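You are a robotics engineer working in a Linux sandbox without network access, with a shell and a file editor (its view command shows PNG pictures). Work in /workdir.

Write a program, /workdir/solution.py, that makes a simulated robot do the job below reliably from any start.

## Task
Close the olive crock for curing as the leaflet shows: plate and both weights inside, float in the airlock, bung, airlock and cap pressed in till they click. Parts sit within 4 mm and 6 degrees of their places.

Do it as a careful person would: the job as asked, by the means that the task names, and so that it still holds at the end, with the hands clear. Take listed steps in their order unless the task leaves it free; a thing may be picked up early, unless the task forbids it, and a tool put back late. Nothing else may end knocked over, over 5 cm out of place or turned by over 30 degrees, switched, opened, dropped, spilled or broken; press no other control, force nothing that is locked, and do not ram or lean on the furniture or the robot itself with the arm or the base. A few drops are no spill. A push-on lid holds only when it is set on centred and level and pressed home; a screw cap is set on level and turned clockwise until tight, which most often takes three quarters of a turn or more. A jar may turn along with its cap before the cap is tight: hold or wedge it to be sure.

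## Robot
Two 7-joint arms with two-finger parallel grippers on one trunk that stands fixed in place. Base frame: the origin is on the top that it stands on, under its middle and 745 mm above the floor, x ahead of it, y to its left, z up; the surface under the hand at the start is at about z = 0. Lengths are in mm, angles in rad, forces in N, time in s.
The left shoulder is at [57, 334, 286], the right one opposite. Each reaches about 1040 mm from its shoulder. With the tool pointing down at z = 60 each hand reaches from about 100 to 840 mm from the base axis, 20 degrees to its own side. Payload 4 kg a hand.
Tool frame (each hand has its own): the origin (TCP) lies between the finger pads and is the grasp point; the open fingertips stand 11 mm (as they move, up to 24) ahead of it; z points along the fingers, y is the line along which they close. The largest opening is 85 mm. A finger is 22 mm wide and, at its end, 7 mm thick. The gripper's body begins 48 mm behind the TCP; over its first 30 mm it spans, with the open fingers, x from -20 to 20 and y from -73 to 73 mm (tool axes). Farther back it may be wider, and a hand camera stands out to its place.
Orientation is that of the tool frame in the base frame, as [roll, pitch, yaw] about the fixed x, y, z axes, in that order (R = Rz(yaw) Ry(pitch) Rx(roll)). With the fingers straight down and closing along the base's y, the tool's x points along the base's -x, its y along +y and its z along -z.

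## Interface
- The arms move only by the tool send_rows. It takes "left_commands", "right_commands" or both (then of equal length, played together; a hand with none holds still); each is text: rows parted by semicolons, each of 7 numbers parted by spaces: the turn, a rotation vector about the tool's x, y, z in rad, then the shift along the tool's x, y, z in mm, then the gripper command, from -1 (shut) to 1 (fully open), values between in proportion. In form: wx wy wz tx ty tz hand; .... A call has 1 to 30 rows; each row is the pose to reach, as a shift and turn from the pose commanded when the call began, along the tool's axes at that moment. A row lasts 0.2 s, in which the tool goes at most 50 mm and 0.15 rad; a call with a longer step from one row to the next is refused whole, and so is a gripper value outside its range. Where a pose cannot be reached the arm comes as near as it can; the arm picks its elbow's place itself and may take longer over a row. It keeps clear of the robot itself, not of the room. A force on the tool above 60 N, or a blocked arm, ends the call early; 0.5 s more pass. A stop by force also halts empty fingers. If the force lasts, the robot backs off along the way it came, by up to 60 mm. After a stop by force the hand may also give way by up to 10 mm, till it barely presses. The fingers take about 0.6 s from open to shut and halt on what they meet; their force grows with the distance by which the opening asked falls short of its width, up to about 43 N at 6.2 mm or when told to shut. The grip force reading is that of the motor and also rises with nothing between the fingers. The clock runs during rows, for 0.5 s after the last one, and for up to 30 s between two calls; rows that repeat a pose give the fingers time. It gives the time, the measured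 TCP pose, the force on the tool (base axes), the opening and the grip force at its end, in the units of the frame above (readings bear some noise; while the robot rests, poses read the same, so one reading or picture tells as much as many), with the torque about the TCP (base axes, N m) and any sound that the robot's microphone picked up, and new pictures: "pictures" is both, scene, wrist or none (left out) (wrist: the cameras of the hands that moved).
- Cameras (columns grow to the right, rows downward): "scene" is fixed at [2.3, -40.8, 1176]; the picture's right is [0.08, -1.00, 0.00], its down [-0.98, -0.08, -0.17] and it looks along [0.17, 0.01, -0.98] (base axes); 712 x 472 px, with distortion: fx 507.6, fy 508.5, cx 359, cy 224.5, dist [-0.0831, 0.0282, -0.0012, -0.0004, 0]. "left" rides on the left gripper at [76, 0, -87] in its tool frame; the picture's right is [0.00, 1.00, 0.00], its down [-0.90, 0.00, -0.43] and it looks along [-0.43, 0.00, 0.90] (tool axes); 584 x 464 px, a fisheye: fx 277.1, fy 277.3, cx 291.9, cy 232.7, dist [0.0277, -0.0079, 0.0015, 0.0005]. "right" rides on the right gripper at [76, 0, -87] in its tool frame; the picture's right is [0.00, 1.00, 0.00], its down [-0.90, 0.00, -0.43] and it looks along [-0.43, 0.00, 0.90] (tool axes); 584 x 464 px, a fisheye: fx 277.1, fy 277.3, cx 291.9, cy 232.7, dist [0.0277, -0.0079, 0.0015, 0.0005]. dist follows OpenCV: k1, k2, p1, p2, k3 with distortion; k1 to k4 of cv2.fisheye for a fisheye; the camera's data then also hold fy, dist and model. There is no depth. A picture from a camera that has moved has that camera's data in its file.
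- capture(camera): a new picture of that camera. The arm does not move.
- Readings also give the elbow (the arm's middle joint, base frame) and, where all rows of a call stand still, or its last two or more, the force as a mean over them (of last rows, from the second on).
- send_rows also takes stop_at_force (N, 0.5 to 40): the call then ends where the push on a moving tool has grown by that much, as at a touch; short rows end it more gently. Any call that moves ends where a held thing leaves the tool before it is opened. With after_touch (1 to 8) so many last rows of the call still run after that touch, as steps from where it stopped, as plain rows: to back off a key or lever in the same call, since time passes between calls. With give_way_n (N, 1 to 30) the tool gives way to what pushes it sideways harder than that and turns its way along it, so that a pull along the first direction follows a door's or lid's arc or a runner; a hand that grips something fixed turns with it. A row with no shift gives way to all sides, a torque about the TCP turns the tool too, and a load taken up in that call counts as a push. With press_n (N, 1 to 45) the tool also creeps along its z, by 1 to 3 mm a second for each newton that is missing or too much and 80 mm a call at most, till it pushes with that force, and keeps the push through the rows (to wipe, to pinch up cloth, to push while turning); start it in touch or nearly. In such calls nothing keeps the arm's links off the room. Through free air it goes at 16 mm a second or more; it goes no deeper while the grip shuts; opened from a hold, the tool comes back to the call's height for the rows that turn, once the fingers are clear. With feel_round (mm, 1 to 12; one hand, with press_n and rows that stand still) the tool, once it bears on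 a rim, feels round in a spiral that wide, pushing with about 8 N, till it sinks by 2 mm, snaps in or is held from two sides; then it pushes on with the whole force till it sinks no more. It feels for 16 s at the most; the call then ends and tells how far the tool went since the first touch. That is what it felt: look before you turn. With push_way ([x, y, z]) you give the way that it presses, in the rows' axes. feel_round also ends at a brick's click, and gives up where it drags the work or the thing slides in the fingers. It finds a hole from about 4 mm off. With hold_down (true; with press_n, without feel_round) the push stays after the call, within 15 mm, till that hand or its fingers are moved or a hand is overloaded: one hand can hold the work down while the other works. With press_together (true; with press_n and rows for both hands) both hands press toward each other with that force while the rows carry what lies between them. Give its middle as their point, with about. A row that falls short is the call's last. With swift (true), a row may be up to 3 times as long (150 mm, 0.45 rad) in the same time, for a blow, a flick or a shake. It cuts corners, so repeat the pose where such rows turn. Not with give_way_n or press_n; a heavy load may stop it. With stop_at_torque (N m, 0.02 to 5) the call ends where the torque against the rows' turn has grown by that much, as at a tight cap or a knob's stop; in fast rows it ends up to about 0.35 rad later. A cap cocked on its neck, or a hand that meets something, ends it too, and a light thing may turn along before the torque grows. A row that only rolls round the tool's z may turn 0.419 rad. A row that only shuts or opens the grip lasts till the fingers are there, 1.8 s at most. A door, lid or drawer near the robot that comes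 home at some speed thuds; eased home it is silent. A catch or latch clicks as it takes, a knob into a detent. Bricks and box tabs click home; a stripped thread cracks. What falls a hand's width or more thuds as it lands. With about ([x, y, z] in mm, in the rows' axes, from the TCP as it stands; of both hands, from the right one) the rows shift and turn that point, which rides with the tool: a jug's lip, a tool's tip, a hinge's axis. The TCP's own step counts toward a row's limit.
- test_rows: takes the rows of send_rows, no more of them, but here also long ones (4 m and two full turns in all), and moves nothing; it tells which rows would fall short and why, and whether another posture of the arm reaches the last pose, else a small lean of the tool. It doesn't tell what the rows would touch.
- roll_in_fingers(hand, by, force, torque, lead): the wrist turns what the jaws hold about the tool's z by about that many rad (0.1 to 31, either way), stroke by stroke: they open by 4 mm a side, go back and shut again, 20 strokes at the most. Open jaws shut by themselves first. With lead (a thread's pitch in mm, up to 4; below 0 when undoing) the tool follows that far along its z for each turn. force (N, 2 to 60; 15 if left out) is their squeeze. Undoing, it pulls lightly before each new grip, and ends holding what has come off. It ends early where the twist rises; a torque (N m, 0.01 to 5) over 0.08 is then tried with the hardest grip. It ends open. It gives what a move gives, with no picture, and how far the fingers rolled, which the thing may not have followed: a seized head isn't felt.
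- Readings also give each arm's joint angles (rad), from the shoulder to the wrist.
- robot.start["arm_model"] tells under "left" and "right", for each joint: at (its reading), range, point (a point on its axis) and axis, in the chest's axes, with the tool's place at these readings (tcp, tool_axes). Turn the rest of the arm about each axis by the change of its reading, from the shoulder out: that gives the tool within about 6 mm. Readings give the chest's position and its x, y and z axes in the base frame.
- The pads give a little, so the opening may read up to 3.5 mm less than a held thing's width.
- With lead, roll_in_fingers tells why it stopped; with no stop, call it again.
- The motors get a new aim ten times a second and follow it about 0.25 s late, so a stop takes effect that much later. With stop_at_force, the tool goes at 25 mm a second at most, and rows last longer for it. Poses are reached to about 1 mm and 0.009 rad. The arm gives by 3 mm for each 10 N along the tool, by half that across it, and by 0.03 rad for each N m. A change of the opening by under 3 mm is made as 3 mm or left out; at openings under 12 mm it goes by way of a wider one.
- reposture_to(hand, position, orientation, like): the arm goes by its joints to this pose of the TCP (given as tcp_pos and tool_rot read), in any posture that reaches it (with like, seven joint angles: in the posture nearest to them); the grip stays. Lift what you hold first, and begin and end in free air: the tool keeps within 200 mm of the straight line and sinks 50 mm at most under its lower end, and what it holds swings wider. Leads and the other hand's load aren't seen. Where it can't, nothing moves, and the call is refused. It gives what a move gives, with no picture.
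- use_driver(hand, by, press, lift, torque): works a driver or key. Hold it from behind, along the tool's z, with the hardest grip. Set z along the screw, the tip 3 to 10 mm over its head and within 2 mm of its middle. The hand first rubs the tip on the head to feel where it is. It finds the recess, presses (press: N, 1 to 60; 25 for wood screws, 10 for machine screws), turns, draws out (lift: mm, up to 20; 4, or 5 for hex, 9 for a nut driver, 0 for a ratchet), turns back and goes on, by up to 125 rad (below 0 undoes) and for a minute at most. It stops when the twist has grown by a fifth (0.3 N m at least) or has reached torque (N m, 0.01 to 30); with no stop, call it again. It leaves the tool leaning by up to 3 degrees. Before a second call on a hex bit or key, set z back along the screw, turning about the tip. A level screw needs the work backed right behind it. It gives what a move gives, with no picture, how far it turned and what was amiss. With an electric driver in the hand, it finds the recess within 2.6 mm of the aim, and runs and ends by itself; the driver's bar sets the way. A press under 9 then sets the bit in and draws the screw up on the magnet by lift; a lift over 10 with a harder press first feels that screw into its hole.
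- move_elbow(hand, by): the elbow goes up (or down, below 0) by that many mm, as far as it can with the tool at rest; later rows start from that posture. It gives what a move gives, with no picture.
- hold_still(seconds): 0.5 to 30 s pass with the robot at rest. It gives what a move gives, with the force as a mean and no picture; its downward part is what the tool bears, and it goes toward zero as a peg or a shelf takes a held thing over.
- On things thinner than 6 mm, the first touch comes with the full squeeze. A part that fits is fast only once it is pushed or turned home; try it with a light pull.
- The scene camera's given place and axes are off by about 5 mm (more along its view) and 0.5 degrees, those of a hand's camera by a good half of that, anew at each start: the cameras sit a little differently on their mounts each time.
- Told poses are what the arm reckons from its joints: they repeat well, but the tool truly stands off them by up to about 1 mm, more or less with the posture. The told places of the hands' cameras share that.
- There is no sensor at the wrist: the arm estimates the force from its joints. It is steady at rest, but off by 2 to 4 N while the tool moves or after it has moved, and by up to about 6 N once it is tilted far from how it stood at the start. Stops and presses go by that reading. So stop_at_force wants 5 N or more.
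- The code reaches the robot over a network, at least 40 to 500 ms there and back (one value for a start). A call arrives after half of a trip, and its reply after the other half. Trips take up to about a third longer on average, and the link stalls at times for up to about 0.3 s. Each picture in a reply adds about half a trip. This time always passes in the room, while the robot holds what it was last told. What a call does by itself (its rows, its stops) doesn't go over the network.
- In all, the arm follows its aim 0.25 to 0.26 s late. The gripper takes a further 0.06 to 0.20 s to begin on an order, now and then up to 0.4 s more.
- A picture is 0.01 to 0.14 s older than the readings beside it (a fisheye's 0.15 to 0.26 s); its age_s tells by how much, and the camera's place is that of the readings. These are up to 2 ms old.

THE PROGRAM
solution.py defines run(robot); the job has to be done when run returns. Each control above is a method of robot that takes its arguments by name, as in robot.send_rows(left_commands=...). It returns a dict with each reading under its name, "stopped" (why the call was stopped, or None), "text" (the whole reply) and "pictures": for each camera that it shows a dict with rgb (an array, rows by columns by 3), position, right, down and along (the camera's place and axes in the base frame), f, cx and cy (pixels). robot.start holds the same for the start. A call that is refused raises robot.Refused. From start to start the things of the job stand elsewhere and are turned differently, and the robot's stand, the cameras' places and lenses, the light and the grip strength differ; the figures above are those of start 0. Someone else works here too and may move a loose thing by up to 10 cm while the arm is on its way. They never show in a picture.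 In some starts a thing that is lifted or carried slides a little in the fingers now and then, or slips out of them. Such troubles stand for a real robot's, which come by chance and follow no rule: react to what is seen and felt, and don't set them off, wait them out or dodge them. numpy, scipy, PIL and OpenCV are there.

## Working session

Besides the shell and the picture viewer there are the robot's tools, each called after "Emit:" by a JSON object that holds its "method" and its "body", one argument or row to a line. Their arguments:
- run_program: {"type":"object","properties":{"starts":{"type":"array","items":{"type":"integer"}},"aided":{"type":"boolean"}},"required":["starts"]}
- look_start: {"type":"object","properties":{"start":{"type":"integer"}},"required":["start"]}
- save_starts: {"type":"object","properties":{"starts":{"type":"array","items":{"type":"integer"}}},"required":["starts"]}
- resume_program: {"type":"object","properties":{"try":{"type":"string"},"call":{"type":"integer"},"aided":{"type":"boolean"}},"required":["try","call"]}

Start 0 reads:
clock: 0.0
left_tcp_pos: [404.9, 217.5, 318.1]
left_tool_rot: [3.141, -0.002, -3.14]
left_contact_force: [0.0, 0.0, 0.0]
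left_moment: [0.0, 0.0, 0.0]
left_finger_gap: 85.3
left_grasp_force: 0.1
left_joint angles: [-0.665, 0.504, -1.491, 1.646, 0.504, 1.468, 2.267]
left_elbow: [208.9, 461.1, 656.8]
right_tcp_pos: [416.1, -196.3, 331.7]
right_tool_rot: [3.141, 0.002, 3.14]
right_contact_force: [0.0, 0.0, 0.0]
right_moment: [0.0, 0.0, 0.0]
right_finger_gap: 85.3
right_grasp_force: 0.0
right_joint angles: [-0.316, 0.267, -0.874, 1.569, 0.208, 1.4, 2.566]
right_elbow: [159.1, -370.0, 693.0]
chest position: [-0.1, 0.0, 285.7]
chest axes: [[1.0, -0.0002, 0.0], [0.0002, 1.0, 0.0], [0.0, 0.0, 1.0]]
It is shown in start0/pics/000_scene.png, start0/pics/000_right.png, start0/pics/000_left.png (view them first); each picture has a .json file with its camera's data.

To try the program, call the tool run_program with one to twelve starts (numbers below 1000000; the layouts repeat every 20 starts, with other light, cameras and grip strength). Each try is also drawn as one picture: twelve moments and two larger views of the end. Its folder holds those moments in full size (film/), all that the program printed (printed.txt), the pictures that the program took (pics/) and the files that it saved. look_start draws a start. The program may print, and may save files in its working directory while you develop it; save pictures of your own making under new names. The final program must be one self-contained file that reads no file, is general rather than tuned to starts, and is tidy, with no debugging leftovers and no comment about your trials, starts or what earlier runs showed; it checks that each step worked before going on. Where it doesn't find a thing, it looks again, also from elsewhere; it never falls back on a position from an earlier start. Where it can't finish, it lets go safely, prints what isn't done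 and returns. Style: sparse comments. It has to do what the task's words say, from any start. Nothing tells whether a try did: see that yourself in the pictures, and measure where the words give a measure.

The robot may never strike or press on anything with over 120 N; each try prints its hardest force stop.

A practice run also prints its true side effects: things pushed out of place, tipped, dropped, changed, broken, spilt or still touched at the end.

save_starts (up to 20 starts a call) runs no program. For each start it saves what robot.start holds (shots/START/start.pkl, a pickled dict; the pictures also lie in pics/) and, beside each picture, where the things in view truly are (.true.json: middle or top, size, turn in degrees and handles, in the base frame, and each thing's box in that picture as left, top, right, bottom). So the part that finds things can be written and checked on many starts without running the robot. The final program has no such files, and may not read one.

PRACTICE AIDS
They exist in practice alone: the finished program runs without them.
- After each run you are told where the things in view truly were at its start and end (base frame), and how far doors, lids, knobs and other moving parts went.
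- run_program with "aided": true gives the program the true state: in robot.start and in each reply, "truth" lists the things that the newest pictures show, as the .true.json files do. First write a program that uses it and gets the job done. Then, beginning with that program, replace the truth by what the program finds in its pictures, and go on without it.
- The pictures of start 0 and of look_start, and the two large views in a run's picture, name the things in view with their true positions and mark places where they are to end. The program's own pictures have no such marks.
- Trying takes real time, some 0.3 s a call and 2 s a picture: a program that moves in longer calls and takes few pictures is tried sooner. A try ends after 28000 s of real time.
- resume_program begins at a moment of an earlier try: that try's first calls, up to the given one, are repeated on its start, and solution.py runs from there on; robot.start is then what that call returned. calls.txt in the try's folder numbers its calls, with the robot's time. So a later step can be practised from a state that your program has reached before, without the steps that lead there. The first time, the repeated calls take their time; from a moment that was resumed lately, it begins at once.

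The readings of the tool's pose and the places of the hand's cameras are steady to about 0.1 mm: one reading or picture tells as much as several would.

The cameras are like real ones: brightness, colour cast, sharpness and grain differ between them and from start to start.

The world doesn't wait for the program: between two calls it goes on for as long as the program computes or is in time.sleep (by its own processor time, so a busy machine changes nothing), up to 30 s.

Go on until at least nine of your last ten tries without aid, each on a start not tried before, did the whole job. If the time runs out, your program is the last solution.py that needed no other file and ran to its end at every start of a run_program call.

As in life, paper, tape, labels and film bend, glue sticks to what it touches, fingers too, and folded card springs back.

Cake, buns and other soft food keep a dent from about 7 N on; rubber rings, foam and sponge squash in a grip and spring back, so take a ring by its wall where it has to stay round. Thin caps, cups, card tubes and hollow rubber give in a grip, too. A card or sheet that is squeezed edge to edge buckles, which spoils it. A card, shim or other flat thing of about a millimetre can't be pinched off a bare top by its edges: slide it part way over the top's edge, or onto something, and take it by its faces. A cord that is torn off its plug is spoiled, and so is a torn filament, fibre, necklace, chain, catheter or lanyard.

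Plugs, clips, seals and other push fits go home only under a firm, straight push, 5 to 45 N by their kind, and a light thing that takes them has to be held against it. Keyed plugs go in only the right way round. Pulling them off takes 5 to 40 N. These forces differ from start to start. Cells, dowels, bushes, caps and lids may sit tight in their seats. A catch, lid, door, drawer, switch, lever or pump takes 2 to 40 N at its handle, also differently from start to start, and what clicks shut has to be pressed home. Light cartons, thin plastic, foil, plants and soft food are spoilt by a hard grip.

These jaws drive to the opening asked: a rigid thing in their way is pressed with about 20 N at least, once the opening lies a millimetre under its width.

```bash
cd /workdir; ls -laR . | head -50; cat start0/pics/*.json; nproc; free -g; python3 -c "import cv2, scipy, numpy; print(cv2.__version__, scipy.__version__, numpy.__version__)"; pip list 2>/dev/null
```

```text
.:
total 16
drwxr-xr-x  4 agent agent 4096 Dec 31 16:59 .
drwxr-xr-x 22 root  root  4096 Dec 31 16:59 ..
drwxr-xr-x  2 agent agent 4096 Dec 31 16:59 pics
drwxr-xr-x  3 agent agent 4096 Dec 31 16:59 start0

./pics:
total 8
drwxr-xr-x 2 agent agent 4096 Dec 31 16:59 .
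drwxr-xr-x 4 agent agent 4096 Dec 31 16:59 ..

./start0:
total 12
drwxr-xr-x 3 agent agent 4096 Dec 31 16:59 .
drwxr-xr-x 4 agent agent 4096 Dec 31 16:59 ..
drwxr-xr-x 2 agent agent 4096 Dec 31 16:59 pics

./start0/pics:
total 1224
drwxr-xr-x 2 agent agent   4096 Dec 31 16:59 .
drwxr-xr-x 3 agent agent   4096 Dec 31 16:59 ..
-rw-r--r-- 1 agent agent    269 Jan  1  1970 000_left.json
-rw-r--r-- 1 agent agent 386331 Jan  1  1970 000_left.png
-rw-r--r-- 1 agent agent    269 Jan  1  1970 000_right.json
-rw-r--r-- 1 agent agent 427135 Jan  1  1970 000_right.png
-rw-r--r-- 1 agent agent    274 Jan  1  1970 000_scene.json
-rw-r--r-- 1 agent agent 412172 Jan  1  1970 000_scene.png
{"position": [328.6, 217.1, 404.5], "right": [-0.0011, 1.0, -0.0003], "down": [0.9033, 0.0011, 0.4291], "along": [0.4291, 0.0002, -0.9033], "f": 277.1, "cx": 291.9, "cy": 232.7, "fy": 277.3, "dist": [0.0277, -0.0079, 0.0015, 0.0005], "model": "fisheye", "age_s": 0.232}{"position": [339.9, -196.0, 418.5], "right": [0.002, 1.0, -0.0002], "down": [0.9016, -0.0016, 0.4325], "along": [0.4325, -0.001, -0.9016], "f": 277.1, "cx": 291.9, "cy": 232.7, "fy": 277.3, "dist": [0.0277, -0.0079, 0.0015, 0.0005], "model": "fisheye", "age_s": 0.236}{"position": [2.3, -40.8, 1176.0], "right": [0.0792, -0.9969, 0.0], "down": [-0.9816, -0.0779, -0.1741], "along": [0.1736, 0.0138, -0.9847], "f": 507.6, "cx": 359.0, "cy": 224.5, "fy": 508.5, "dist": [-0.0831, 0.0282, -0.0012, -0.0004, 0], "model": "radial", "age_s": 0.131}2
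               total        used        free      shared  buff/cache   available
Mem:               3           0           3           0           0           3
Swap:              0           0           0
4.12.0 1.16.1 2.3.5
```

View /workdir/start0/pics/000_scene.png

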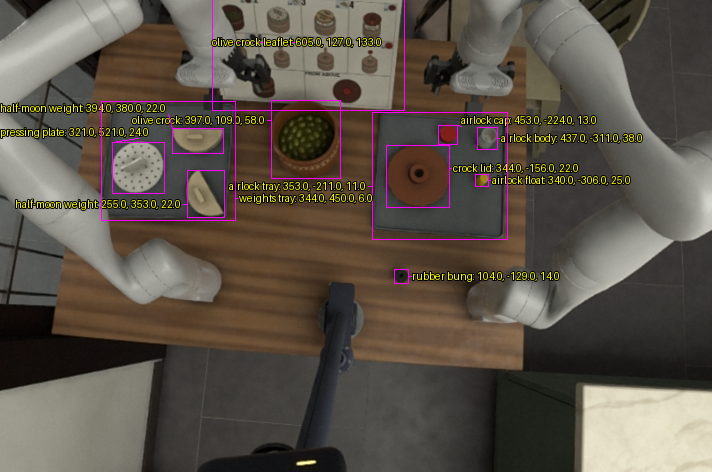

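View /workdir/start0/pics/000_right.png

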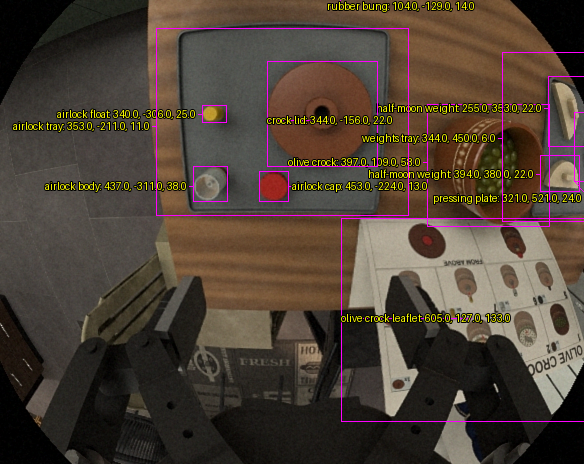

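View /workdir/start0/pics/000_left.png

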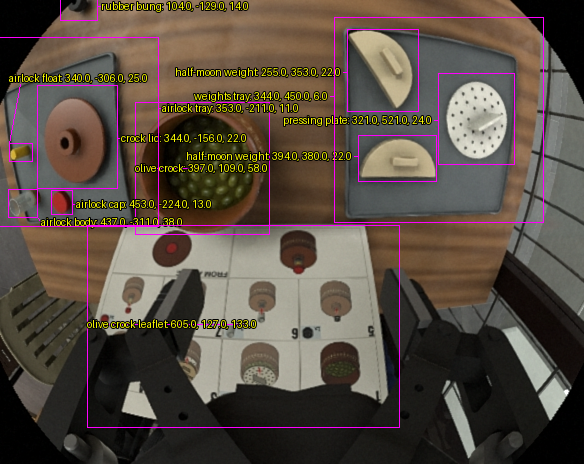

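Emit:
{"method": "save_starts", "body": {
  "starts": [0,1,2,3,4,5,6,7,8,9,10,11,12,13,14,15,16,17,18,19]
}}

```text
shots/0: start.pkl, pics/000_scene.true.json, pics/000_right.true.json, pics/000_left.true.json
shots/1: start.pkl, pics/000_scene.true.json, pics/000_right.true.json, pics/000_left.true.json
shots/2: start.pkl, pics/000_scene.true.json, pics/000_right.true.json, pics/000_left.true.json
shots/3: start.pkl, pics/000_scene.true.json, pics/000_right.true.json, pics/000_left.true.json
shots/4: start.pkl, pics/000_scene.true.json, pics/000_right.true.json, pics/000_left.true.json
shots/5: start.pkl, pics/000_scene.true.json, pics/000_right.true.json, pics/000_left.true.json
shots/6: start.pkl, pics/000_scene.true.json, pics/000_right.true.json, pics/000_left.true.json
shots/7: start.pkl, pics/000_scene.true.json, pics/000_right.true.json, pics/000_left.true.json
shots/8: start.pkl, pics/000_scene.true.json, pics/000_right.true.json, pics/000_left.true.json
shots/9: start.pkl, pics/000_scene.true.json, pics/000_right.true.json, pics/000_left.true.json
shots/10: start.pkl, pics/000_scene.true.json, pics/000_right.true.json, pics/000_left.true.json
shots/11: start.pkl, pics/000_scene.true.json, pics/000_right.true.json, pics/000_left.true.json
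shots/12: start.pkl, pics/000_scene.true.json, pics/000_right.true.json, pics/000_left.true.json
shots/13: start.pkl, pics/000_scene.true.json, pics/000_right.true.json, pics/000_left.true.json
shots/14: start.pkl, pics/000_scene.true.json, pics/000_right.true.json, pics/000_left.true.json
shots/15: start.pkl, pics/000_scene.true.json, pics/000_right.true.json, pics/000_left.true.json
shots/16: start.pkl, pics/000_scene.true.json, pics/000_right.true.json, pics/000_left.true.json
shots/17: start.pkl, pics/000_scene.true.json, pics/000_right.true.json, pics/000_left.true.json
shots/18: start.pkl, pics/000_scene.true.json, pics/000_right.true.json, pics/000_left.true.json
shots/19: start.pkl, pics/000_scene.true.json, pics/000_right.true.json, pics/000_left.true.json
```

Emit:
{"method": "look_start", "body": {
  "start": 1
}}

```text
clock: 0.0
left_tcp_pos: [412.7, 203.4, 302.0]
left_tool_rot: [3.141, 0.0, -3.141]
left_contact_force: [0.0, 0.0, 0.0]
left_moment: [0.0, 0.0, 0.0]
left_finger_gap: 85.2
left_grasp_force: 0.1
left_joint angles: [-0.358, 0.281, -0.902, 1.662, 0.227, 1.309, 2.559]
left_elbow: [162.0, 377.0, 691.0]
right_tcp_pos: [436.2, -145.1, 275.8]
right_tool_rot: [-3.141, 0.0, 3.14]
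right_contact_force: [0.0, 0.0, 0.0]
right_moment: [0.0, 0.0, 0.0]
right_finger_gap: 85.2
right_grasp_force: 0.0
right_joint angles: [-0.045, 0.379, -0.705, 1.592, 0.253, 1.265, 2.438]
right_elbow: [211.0, -343.9, 678.0]
chest position: [0.1, 0.1, 285.8]
chest axes: [[1.0, -0.0002, 0.0], [0.0002, 1.0, 0.0], [0.0, 0.0, 1.0]]
pictures: runs/002_start1/pics/000_scene.png, runs/002_start1/pics/000_right.png, runs/002_start1/pics/000_left.png
```

```bash
cd /workdir; ls shots/0 shots/0/pics; cat shots/0/pics/000_scene.true.json; echo; python3 -c "
import pickle
d=pickle.load(open('shots/0/start.pkl','rb'))
for k,v in d.items():
    if k!='pictures': print(k, v)
for k,v in d['pictures'].items():
    print(k,{a:(b if a!='rgb' else b.shape) for a,b in v.items()})
"
```

```text
shots/0:
pics
start.pkl

shots/0/pics:
000_left.json
000_left.png
000_left.true.json
000_right.json
000_right.png
000_right.true.json
000_scene.json
000_scene.png
000_scene.true.json
{"time_s": 0.0, "things": [{"name": "olive crock", "centre": [397.0, 109.0, 58.0], "size": [150.0, 150.0, 115.0], "yaw": 21.0, "tilt": 0, "foot_top_z": [0.0, 115.0], "box": [271, 100, 340, 178]}, {"name": "pressing plate", "centre": [321.0, 521.0, 24.0], "size": [127.0, 127.0, 38.0], "yaw": -57.0, "tilt": 0, "foot_top_z": [5.0, 43.0], "box": [112, 142, 164, 193]}, {"name": "half-moon weight", "centre": [255.0, 353.0, 22.0], "size": [124.0, 57.0, 34.0], "yaw": 36.0, "tilt": 0, "foot_top_z": [5.0, 39.0], "box": [187, 170, 224, 217]}, {"name": "half-moon weight", "centre": [394.0, 380.0, 22.0], "size": [124.0, 57.0, 34.0], "yaw": 93.0, "tilt": 0, "foot_top_z": [5.0, 39.0], "box": [172, 128, 223, 153]}, {"name": "crock lid", "centre": [344.0, -156.0, 22.0], "size": [150.0, 150.0, 33.0], "yaw": -90.0, "tilt": 0, "foot_top_z": [5.0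, 38.0], "box": [386, 145, 449, 207]}, {"name": "airlock float", "centre": [340.0, -306.0, 25.0], "size": [22.0, 22.0, 40.0], "yaw": -90.0, "tilt": 0, "foot_top_z": [5.0, 45.0], "box": [475, 174, 488, 186]}, {"name": "rubber bung", "centre": [104.0, -129.0, 14.0], "size": [30.0, 30.0, 27.0], "yaw": -127.0, "tilt": 0, "foot_top_z": [0.0, 27.0], "box": [394, 269, 408, 283]}, {"name": "airlock body", "centre": [437.0, -311.0, 38.0], "size": [36.0, 36.0, 62.0], "yaw": -90.0, "tilt": 0, "foot_top_z": [7.0, 69.0], "box": [477, 127, 497, 149]}, {"name": "airlock cap", "centre": [453.0, -224.0, 13.0], "size": [44.0, 44.0, 15.0], "yaw": -90.0, "tilt": 0, "foot_top_z": [5.0, 20.0], "box": [438, 125, 457, 144]}, {"name": "olive crock leaflet", "centre": [605.0, 127.0, 133.0], "size": [420.0, 193.0, 265.0], "yaw": -90.0, "tilt": 0, "foot_top_z": [0.0, 265.0], "box": [212, -23, 404, 110]}, {"name": "airlock tray", "centre": [353.0, -211.0, 11.0], "size": [310.0, 290.0, 21.0], "yaw": -90.0, "tilt": 0, "foot_top_z": [0.0, 21.0], "box": [372, 112, 507, 239]}, {"name": "weights tray", "centre": [344.0, 450.0, 6.0], "size": [310.0, 290.0, 12.0], "yaw": -87.0, "tilt": 0, "foot_top_z": [0.0, 12.0], "box": [101, 101, 235, 220]}]}
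stopped None
text clock: 0.0
left_tcp_pos: [404.9, 217.5, 318.1]
left_tool_rot: [3.141, -0.002, -3.14]
left_contact_force: [0.0, 0.0, 0.0]
left_moment: [0.0, 0.0, 0.0]
left_finger_gap: 85.3
left_grasp_force: 0.1
left_joint angles: [-0.665, 0.504, -1.491, 1.646, 0.504, 1.468, 2.267]
left_elbow: [208.9, 461.1, 656.8]
right_tcp_pos: [416.1, -196.3, 331.7]
right_tool_rot: [3.141, 0.002, 3.14]
right_contact_force: [0.0, 0.0, 0.0]
right_moment: [0.0, 0.0, 0.0]
right_finger_gap: 85.3
right_grasp_force: 0.0
right_joint angles: [-0.316, 0.267, -0.874, 1.569, 0.208, 1.4, 2.566]
right_elbow: [159.1, -370.0, 693.0]
chest position: [-0.1, 0.0, 285.7]
chest axes: [[1.0, -0.0002, 0.0], [0.0002, 1.0, 0.0], [0.0, 0.0, 1.0]]
clock 0.0
left_tcp_pos [404.9, 217.5, 318.1]
left_tool_rot [3.141, -0.002, -3.14]
left_contact_force [0.0, 0.0, 0.0]
left_moment [0.0, 0.0, 0.0]
left_finger_gap 85.3
left_grasp_force 0.1
left_joint angles [-0.665, 0.504, -1.491, 1.646, 0.504, 1.468, 2.267]
left_elbow [208.9, 461.1, 656.8]
right_tcp_pos [416.1, -196.3, 331.7]
right_tool_rot [3.141, 0.002, 3.14]
right_contact_force [0.0, 0.0, 0.0]
right_moment [0.0, 0.0, 0.0]
right_finger_gap 85.3
right_grasp_force 0.0
right_joint angles [-0.316, 0.267, -0.874, 1.569, 0.208, 1.4, 2.566]
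right_elbow [159.1, -370.0, 693.0]
chest position [-0.1, 0.0, 285.7]
chest axes [[1.0, -0.0002, 0.0], [0.0002, 1.0, 0.0], [0.0, 0.0, 1.0]]
arm_model {'left': {'at': [-0.66462, 0.50405, -1.49034, 1.64585, 0.50405, 1.468, 2.26771], 'range': [[-3.05433, 3.05433], [-2.19911, 2.19911], [-3.05433, 3.05433], [0.03491, 2.53073], [-3.05433, 3.05433], [-2.04204, 2.04204], [-3.05433, 3.05433]], 'point': [[60.0, 330.0, -128.3], [56.7, 334.2, 0.0], [132.7, 401.9, 184.2], [208.7, 460.8, 371.5], [337.9, 298.2, 352.9], [405.6, 217.4, 341.8], [405.1, 217.4, 174.3]], 'axis': [[0.0, 0.0, -1.0], [-0.6167, 0.7872, 0.0], [0.3802, 0.2979, 0.8756], [0.6375, 0.6015, -0.4814], [0.6397, -0.7615, -0.1043], [0.7656, 0.6434, -0.0013], [-0.002, 0.0005, -1.0]], 'slides': [False, False, False, False, False, False, False], 'tcp': [404.8, 217.5, 32.3], 'tool_axes': [[-1.0, -0.002, 0.002], [-0.002, 1.0, 0.0005], [-0.002, 0.0005, -1.0]]}, 'right': {'at': [-0.31678, 0.26756, -0.87354, 1.5694, 0.20735, 1.39975, 2.56616], 'range': [[-3.05433, 3.05433], [-2.19911, 2.19911], [-3.05433, 3.05433], [0.03491, 2.53073], [-3.05433, 3.05433], [-2.04204, 2.04204], [-3.05433, 3.05433]], 'point': [[60.0, -330.0, -128.3], [58.3, -335.1, 0.0], [109.2, -358.5, 202.9], [158.8, -370.5, 407.1], [328.1, -253.5, 373.3], [415.7, -196.6, 355.5], [415.9, -196.3, 188.0]], 'axis': [[0.0, 0.0, 1.0], [0.3115, 0.9502, 0.0], [-0.2512, 0.0823, -0.9644], [-0.5025, 0.8405, 0.2027], [-0.8276, -0.5355, 0.1684], [-0.5432, 0.8396, -0.0002], [-0.0016, -0.0008, 1.0]], 'slides': [False, False, False, False, False, False, False], 'tcp': [416.1, -196.2, 46.0], 'tool_axes': [[-1.0, 0.0011, -0.0016], [0.0011, 1.0, 0.0008], [0.0016, 0.0008, -1.0]]}}
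scene {'position': array([   2.3,  -40.8, 1176. ]), 'right': array([ 0.0792, -0.9969,  0.    ]), 'down': array([-0.9816, -0.0779, -0.1741]), 'along': array([ 0.1736,  0.0138, -0.9847]), 'f': 507.6, 'cx': 359.0, 'cy': 224.5, 'fy': 508.5, 'dist': array([-0.0831,  0.0282, -0.0012, -0.0004,  0.    ]), 'model': 'radial', 'age_s': 0.131, 'rgb': (472, 712, 3)}
right {'position': array([ 339.9, -196. ,  418.5]), 'right': array([ 2.e-03,  1.e+00, -2.e-04]), 'down': array([ 0.9016, -0.0016,  0.4325]), 'along': array([ 0.4325, -0.001 , -0.9016]), 'f': 277.1, 'cx': 291.9, 'cy': 232.7, 'fy': 277.3, 'dist': array([ 0.0277, -0.0079,  0.0015,  0.0005]), 'model': 'fisheye', 'age_s': 0.236, 'rgb': (464, 584, 3)}
left {'position': array([328.6, 217.1, 404.5]), 'right': array([-1.1e-03,  1.0e+00, -3.0e-04]), 'down': array([0.9033, 0.0011, 0.4291]), 'along': array([ 4.291e-01,  2.000e-04, -9.033e-01]), 'f': 277.1, 'cx': 291.9, 'cy': 232.7, 'fy': 277.3, 'dist': array([ 0.0277, -0.0079,  0.0015,  0.0005]), 'model': 'fisheye', 'age_s': 0.232, 'rgb': (464, 584, 3)}
```

View /workdir/runs/002_start1/pics/000_scene.png

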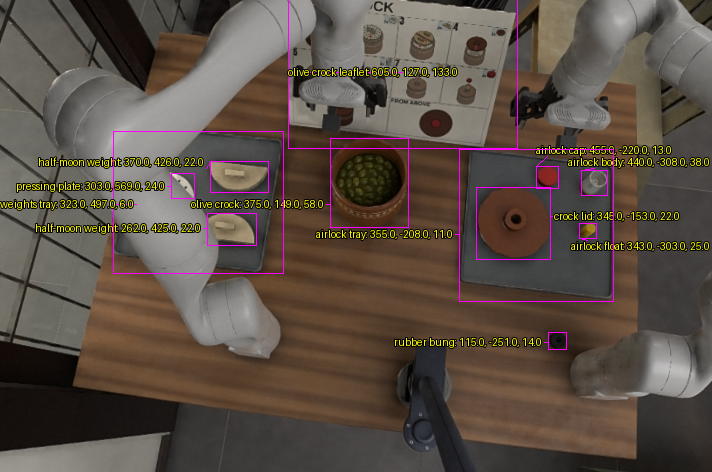

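```bash
cd /workdir; mkdir -p dev view; cat > dev/montage.py <<'E'
import pickle, numpy as np, cv2, json
for part in range(0,20,4):
    ims=[]
    for s in range(part,part+4):
        d=pickle.load(open(f'shots/{s}/start.pkl','rb'))
        im=d['pictures']['scene']['rgb'][:,:,::-1].copy()
        cv2.putText(im,str(s),(10,30),0,1,(0,255,255),2)
        ims.append(im)
    cv2.imwrite(f'view/m{part}.png',np.vstack([np.hstack(ims[:2]),np.hstack(ims[2:])]))
for s in range(20):
    th={}
    for c in ['scene','left','right']:
        for t in json.load(open(f'shots/{s}/pics/000_{c}.true.json'))['things']:
            th[(t['name'],tuple(t['centre']))]=t
    d=pickle.load(open(f'shots/{s}/start.pkl','rb'))
    print('---',s,d['left_tcp_pos'],d['right_tcp_pos'],d['pictures']['scene']['position'], d['chest position'])
    print('; '.join(f"{t['name'].replace('olive ','').replace('airlock ','')} {[int(x) for x in t['centre']]} {int(t['yaw'])}" + (f" tilt{t['tilt']}" if t['tilt'] else '') for t in th.values()))
sizes={}
for s in range(20):
    for t in json.load(open(f'shots/{s}/pics/000_scene.true.json'))['things']:
        sizes.setdefault(t['name'],set()).add((tuple(t['size']),tuple(t['foot_top_z'])))
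for k,v in sizes.items(): print(k,v)
E
python3 dev/montage.py
```

```text
--- 0 [404.9, 217.5, 318.1] [416.1, -196.3, 331.7] [   2.3  -40.8 1176. ] [-0.1, 0.0, 285.7]
crock [397, 109, 58] 21; pressing plate [321, 521, 24] -57; half-moon weight [255, 353, 22] 36; half-moon weight [394, 380, 22] 93; crock lid [344, -156, 22] -90; float [340, -306, 25] -90; rubber bung [104, -129, 14] -127; body [437, -311, 38] -90; cap [453, -224, 13] -90; crock leaflet [605, 127, 133] -90; tray [353, -211, 11] -90; weights tray [344, 450, 6] -87
--- 1 [412.7, 203.4, 302.0] [436.2, -145.1, 275.8] [ -52.6  110.9 1195.8] [0.1, 0.1, 285.8]
crock [375, 149, 58] 5; pressing plate [303, 569, 24] -60; half-moon weight [262, 425, 22] -90; half-moon weight [370, 426, 22] 90; crock lid [345, -153, 22] -90; float [343, -303, 25] -90; rubber bung [115, -251, 14] 36; body [440, -308, 38] -90; cap [455, -220, 13] -90; tray [355, -208, 11] -90; crock leaflet [605, 127, 133] -90; weights tray [323, 497, 6] -90
--- 2 [543.1, -11.1, 313.5] [429.7, -490.4, 285.4] [ -12.3 -929.   558.9] [0.0, -0.1, 285.9]
crock [384, -27, 58] -96; pressing plate [328, 342, 24] -63; half-moon weight [283, 174, 22] -129; half-moon weight [386, 194, 22] 87; crock lid [345, -353, 22] -90; float [343, -503, 25] -90; rubber bung [198, -483, 14] -32 tilt3; body [440, -508, 38] -90; cap [455, -420, 13] -90; crock leaflet [605, -73, 133] -90; tray [355, -408, 11] -90
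--- 3 [419.0, 189.8, 348.2] [439.5, -134.7, 308.1] [ -16.5   73.7 1190.2] [0.0, -0.0, 285.9]
crock [409, 93, 58] -92; pressing plate [323, 530, 24] -57; half-moon weight [288, 384, 22] -87; half-moon weight [396, 389, 22] 93; crock lid [345, -153, 22] -90; float [343, -303, 25] -90; rubber bung [95, -83, 14] -72; body [440, -308, 38] -90; cap [455, -220, 13] -90; tray [355, -208, 11] -90; crock leaflet [610, 113, 133] -89; weights tray [346, 459, 6] -87
--- 4 [542.2, -40.8, 308.7] [519.1, -441.1, 303.5] [ -356.6 -1187.8   458.5] [-0.1, 0.0, 285.8]
crock [387, -52, 58] -86; pressing plate [323, 414, 24] -60; half-moon weight [282, 270, 22] -90; half-moon weight [390, 271, 22] 90; crock lid [345, -303, 22] -90; float [343, -453, 25] -90; rubber bung [146, -301, 14] -164; body [440, -458, 38] -90; cap [455, -370, 13] -90; crock leaflet [612, -10, 133] -90; tray [355, -358, 11] -90
--- 5 [430.5, 160.0, 270.2] [496.7, -220.4, 297.7] [  31.7 -844.4  356. ] [-0.0, 0.1, 285.9]
crock [394, 73, 58] -91; pressing plate [327, 521, 24] -59; half-moon weight [266, 357, 22] 135; half-moon weight [395, 377, 22] 91; crock lid [345, -153, 22] -90; float [343, -303, 25] -90; rubber bung [97, -149, 14] 110; body [440, -308, 38] -90; cap [455, -220, 13] -90; crock leaflet [605, 127, 133] -90; tray [355, -208, 11] -90; weights tray [348, 449, 6] -89
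--- 6 [457.0, 50.8, 379.7] [456.5, -525.3, 280.9] [-771.2 -949.   525.6] [0.2, 0.0, 285.7]
crock [406, -73, 58] -100; pressing plate [316, 400, 24] -57; half-moon weight [283, 254, 22] -87; half-moon weight [391, 260, 22] 93; crock lid [345, -303, 22] -90; float [343, -453, 25] -90; rubber bung [122, -193, 14] -119; body [440, -458, 38] -90; cap [455, -370, 13] -90; crock leaflet [605, -23, 133] -90; tray [355, -358, 11] -90
--- 7 [451.8, -85.1, 249.9] [511.0, -558.8, 275.0] [ -522.1 -1168.5   411. ] [-0.2, 0.0, 285.6]
crock [406, -73, 58] 1; pressing plate [322, 353, 24] -64; half-moon weight [270, 213, 22] -94; half-moon weight [378, 205, 22] 86; crock lid [345, -353, 22] -90; float [343, -503, 25] -90; rubber bung [233, -416, 19] 88; body [440, -508, 38] -90; cap [455, -420, 13] -90; crock leaflet [610, -41, 133] -90; tray [355, -408, 11] -90; grooved pillar [296, -513, -110] -90; folded teal t-shirt [505, -406, -148] -91
--- 8 [489.5, 235.8, 287.3] [493.0, -228.4, 304.2] [ -21.   -74.1 1160.8] [0.0, 0.1, 285.8]
crock [396, 108, 58] -15; pressing plate [301, 551, 24] -56; half-moon weight [250, 362, 22] 155; half-moon weight [377, 412, 22] 94; crock lid [345, -153, 22] -90; float [343, -303, 25] -90; rubber bung [133, -194, 14] -136; body [440, -308, 38] -90; cap [455, -220, 13] -90; crock leaflet [612, 133, 133] -90; tray [355, -208, 11] -90; weights tray [326, 481, 6] -86
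--- 9 [399.3, 228.6, 307.0] [355.4, -123.2, 364.4] [-706.7 -807.6  606.8] [0.0, -0.0, 285.7]
crock [397, 193, 58] 2; pressing plate [316, 556, 24] -65; half-moon weight [236, 390, 22] 153; half-moon weight [370, 407, 22] 85; crock lid [345, -153, 22] -90; float [343, -303, 25] -90; rubber bung [94, -117, 14] 39; body [440, -308, 38] -90; cap [455, -220, 13] -90; crock leaflet [612, 214, 133] -90; tray [355, -208, 11] -90; weights tray [329, 483, 6] -95
--- 10 [457.6, -42.5, 379.8] [427.9, -458.5, 347.3] [   5.2 -961.   488.2] [0.1, -0.0, 285.7]
crock [383, -90, 58] -13; pressing plate [331, 326, 24] -60; half-moon weight [290, 182, 22] -90; half-moon weight [398, 183, 22] 90; crock lid [345, -353, 22] -90; float [343, -503, 25] -90; rubber bung [226, -382, 19] 177; body [440, -508, 38] -90; cap [455, -420, 13] -90; crock leaflet [612, -135, 133] -89; tray [355, -408, 11] -90
--- 11 [486.4, 241.7, 327.8] [444.9, -115.7, 305.9] [ -75.3  -76.3 1118. ] [-0.0, -0.2, 285.8]
crock [393, 168, 58] -16; pressing plate [329, 569, 24] -60; half-moon weight [258, 385, 22] 149; half-moon weight [395, 425, 22] 90; crock lid [345, -153, 22] -90; float [343, -303, 25] -90; rubber bung [225, -151, 19] -19; body [440, -308, 38] -90; cap [455, -220, 13] -90; crock leaflet [605, 127, 133] -90; tray [355, -208, 11] -90; weights tray [348, 497, 6] -90
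--- 12 [478.5, 256.2, 311.2] [367.1, -82.6, 374.8] [  60.8 -795.2  446.1] [-0.0, 0.0, 285.9]
crock [389, 121, 58] -170; pressing plate [312, 567, 24] -63; half-moon weight [253, 406, 22] -154; half-moon weight [372, 420, 22] 87; crock lid [345, -153, 22] -90; float [343, -303, 25] -90; rubber bung [199, -83, 14] -111 tilt3; body [440, -308, 38] -90; cap [455, -220, 13] -90; crock leaflet [605, 127, 133] -90; tray [355, -208, 11] -90; weights tray [329, 494, 6] -93
--- 13 [542.2, -37.1, 298.5] [359.4, -513.4, 362.6] [ -704.5 -2060.4   626.9] [-0.1, 0.1, 285.9]
crock [341, -147, 58] -88; pressing plate [271, 270, 24] -63; half-moon weight [222, 128, 22] -93; half-moon weight [330, 122, 22] 87; crock lid [295, -403, 22] -90; float [293, -553, 25] -90; rubber bung [222, -540, 19] 21; body [390, -558, 38] -90; cap [405, -470, 13] -90; crock leaflet [564, -115, 133] -90; tray [305, -458, 11] -90
--- 14 [434.8, 148.5, 320.0] [432.4, -156.0, 303.7] [-110.3 -141.7 1491.7] [0.1, -0.0, 285.8]
crock [386, 111, 58] 79; pressing plate [335, 534, 24] -60; half-moon weight [294, 390, 22] -90; half-moon weight [402, 390, 22] 90; crock lid [345, -153, 22] -90; float [343, -303, 25] -90; rubber bung [127, -209, 14] -12; body [440, -308, 38] -90; cap [455, -220, 13] -90; crock leaflet [605, 127, 133] -90; tray [355, -208, 11] -90
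--- 15 [543.1, -16.8, 286.3] [408.3, -475.6, 358.9] [ -624.6 -1463.1   627.9] [-0.1, -0.1, 285.7]
crock [385, -82, 58] 15; pressing plate [313, 362, 24] -60; half-moon weight [274, 190, 22] 135; half-moon weight [380, 219, 22] 90; crock lid [345, -353, 22] -90; float [343, -503, 25] -90; rubber bung [247, -482, 19] 165; body [440, -508, 38] -90; cap [455, -420, 13] -90; crock leaflet [605, -73, 133] -90; tray [355, -408, 11] -90
--- 16 [459.6, 4.5, 380.0] [345.6, -303.5, 362.8] [-462.8 -813.5 1071.1] [-0.1, 0.1, 285.9]
crock [375, 7, 58] -84; pressing plate [323, 393, 24] -59; half-moon weight [266, 228, 22] 34; half-moon weight [392, 251, 22] 91; crock lid [345, -303, 22] -90; float [343, -453, 25] -90; rubber bung [128, -243, 14] -68; body [440, -458, 38] -90; cap [455, -370, 13] -90; crock leaflet [605, -23, 133] -90; tray [355, -358, 11] -90
--- 17 [513.1, 295.1, 310.5] [360.9, -106.8, 375.3] [  17.7  133.7 1205.8] [0.2, -0.1, 285.9]
crock [400, 126, 58] 77; pressing plate [307, 543, 24] -58; half-moon weight [270, 398, 22] -88; half-moon weight [378, 401, 22] 92; crock lid [345, -153, 22] -90; float [343, -303, 25] -90; rubber bung [90, -110, 14] 43; body [440, -308, 38] -90; cap [455, -220, 13] -90; crock leaflet [605, 127, 133] -90; tray [355, -208, 11] -90; weights tray [329, 472, 6] -88
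--- 18 [424.1, 176.8, 328.5] [424.1, -177.6, 311.5] [  31.1   68.2 1191.6] [-0.0, 0.0, 285.7]
crock [411, 131, 58] -90; pressing plate [307, 559, 24] -65; half-moon weight [223, 398, 22] 141; half-moon weight [362, 410, 22] 85; crock lid [345, -153, 22] -90; float [343, -303, 25] -90; rubber bung [153, -166, 14] 67; body [440, -308, 38] -90; cap [455, -220, 13] -90; crock leaflet [605, 127, 133] -90; tray [355, -208, 11] -90
--- 19 [472.4, 268.3, 288.9] [365.5, -88.4, 356.9] [ -86.1  -25.4 1173.8] [0.1, 0.1, 285.7]
crock [394, 156, 58] -13; pressing plate [309, 547, 24] -57; half-moon weight [274, 402, 22] -88; half-moon weight [382, 406, 22] 93; crock lid [345, -153, 22] -90; float [343, -303, 25] -90; rubber bung [87, -161, 14] -140; body [440, -308, 38] -90; cap [455, -220, 13] -90; crock leaflet [605, 127, 133] -90; tray [355, -208, 11] -90; weights tray [332, 476, 6] -87
olive crock {((150.0, 150.0, 115.0), (0.0, 115.0))}
pressing plate {((127.0, 127.0, 38.0), (5.0, 43.0))}
half-moon weight {((124.0, 57.0, 34.0), (5.0, 39.0))}
crock lid {((150.0, 150.0, 33.0), (5.0, 38.0))}
airlock float {((22.0, 22.0, 40.0), (5.0, 45.0))}
rubber bung {((30.0, 30.0, 27.0), (0.0, 27.0)), ((30.0, 30.0, 27.0), (5.0, 32.0)), ((30.0, 30.0, 27.0), (-1.0, 28.0))}
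airlock body {((36.0, 36.0, 62.0), (7.0, 69.0))}
airlock cap {((44.0, 44.0, 15.0), (5.0, 20.0))}
olive crock leaflet {((420.0, 193.0, 265.0), (0.0, 265.0))}
airlock tray {((310.0, 290.0, 21.0), (0.0, 21.0))}
weights tray {((310.0, 290.0, 12.0), (0.0, 12.0))}
grooved pillar {((16.0, 16.0, 95.0), (-158.0, -63.0))}
folded teal t-shirt {((189.0, 229.0, 21.0), (-160.0, -136.0))}
```

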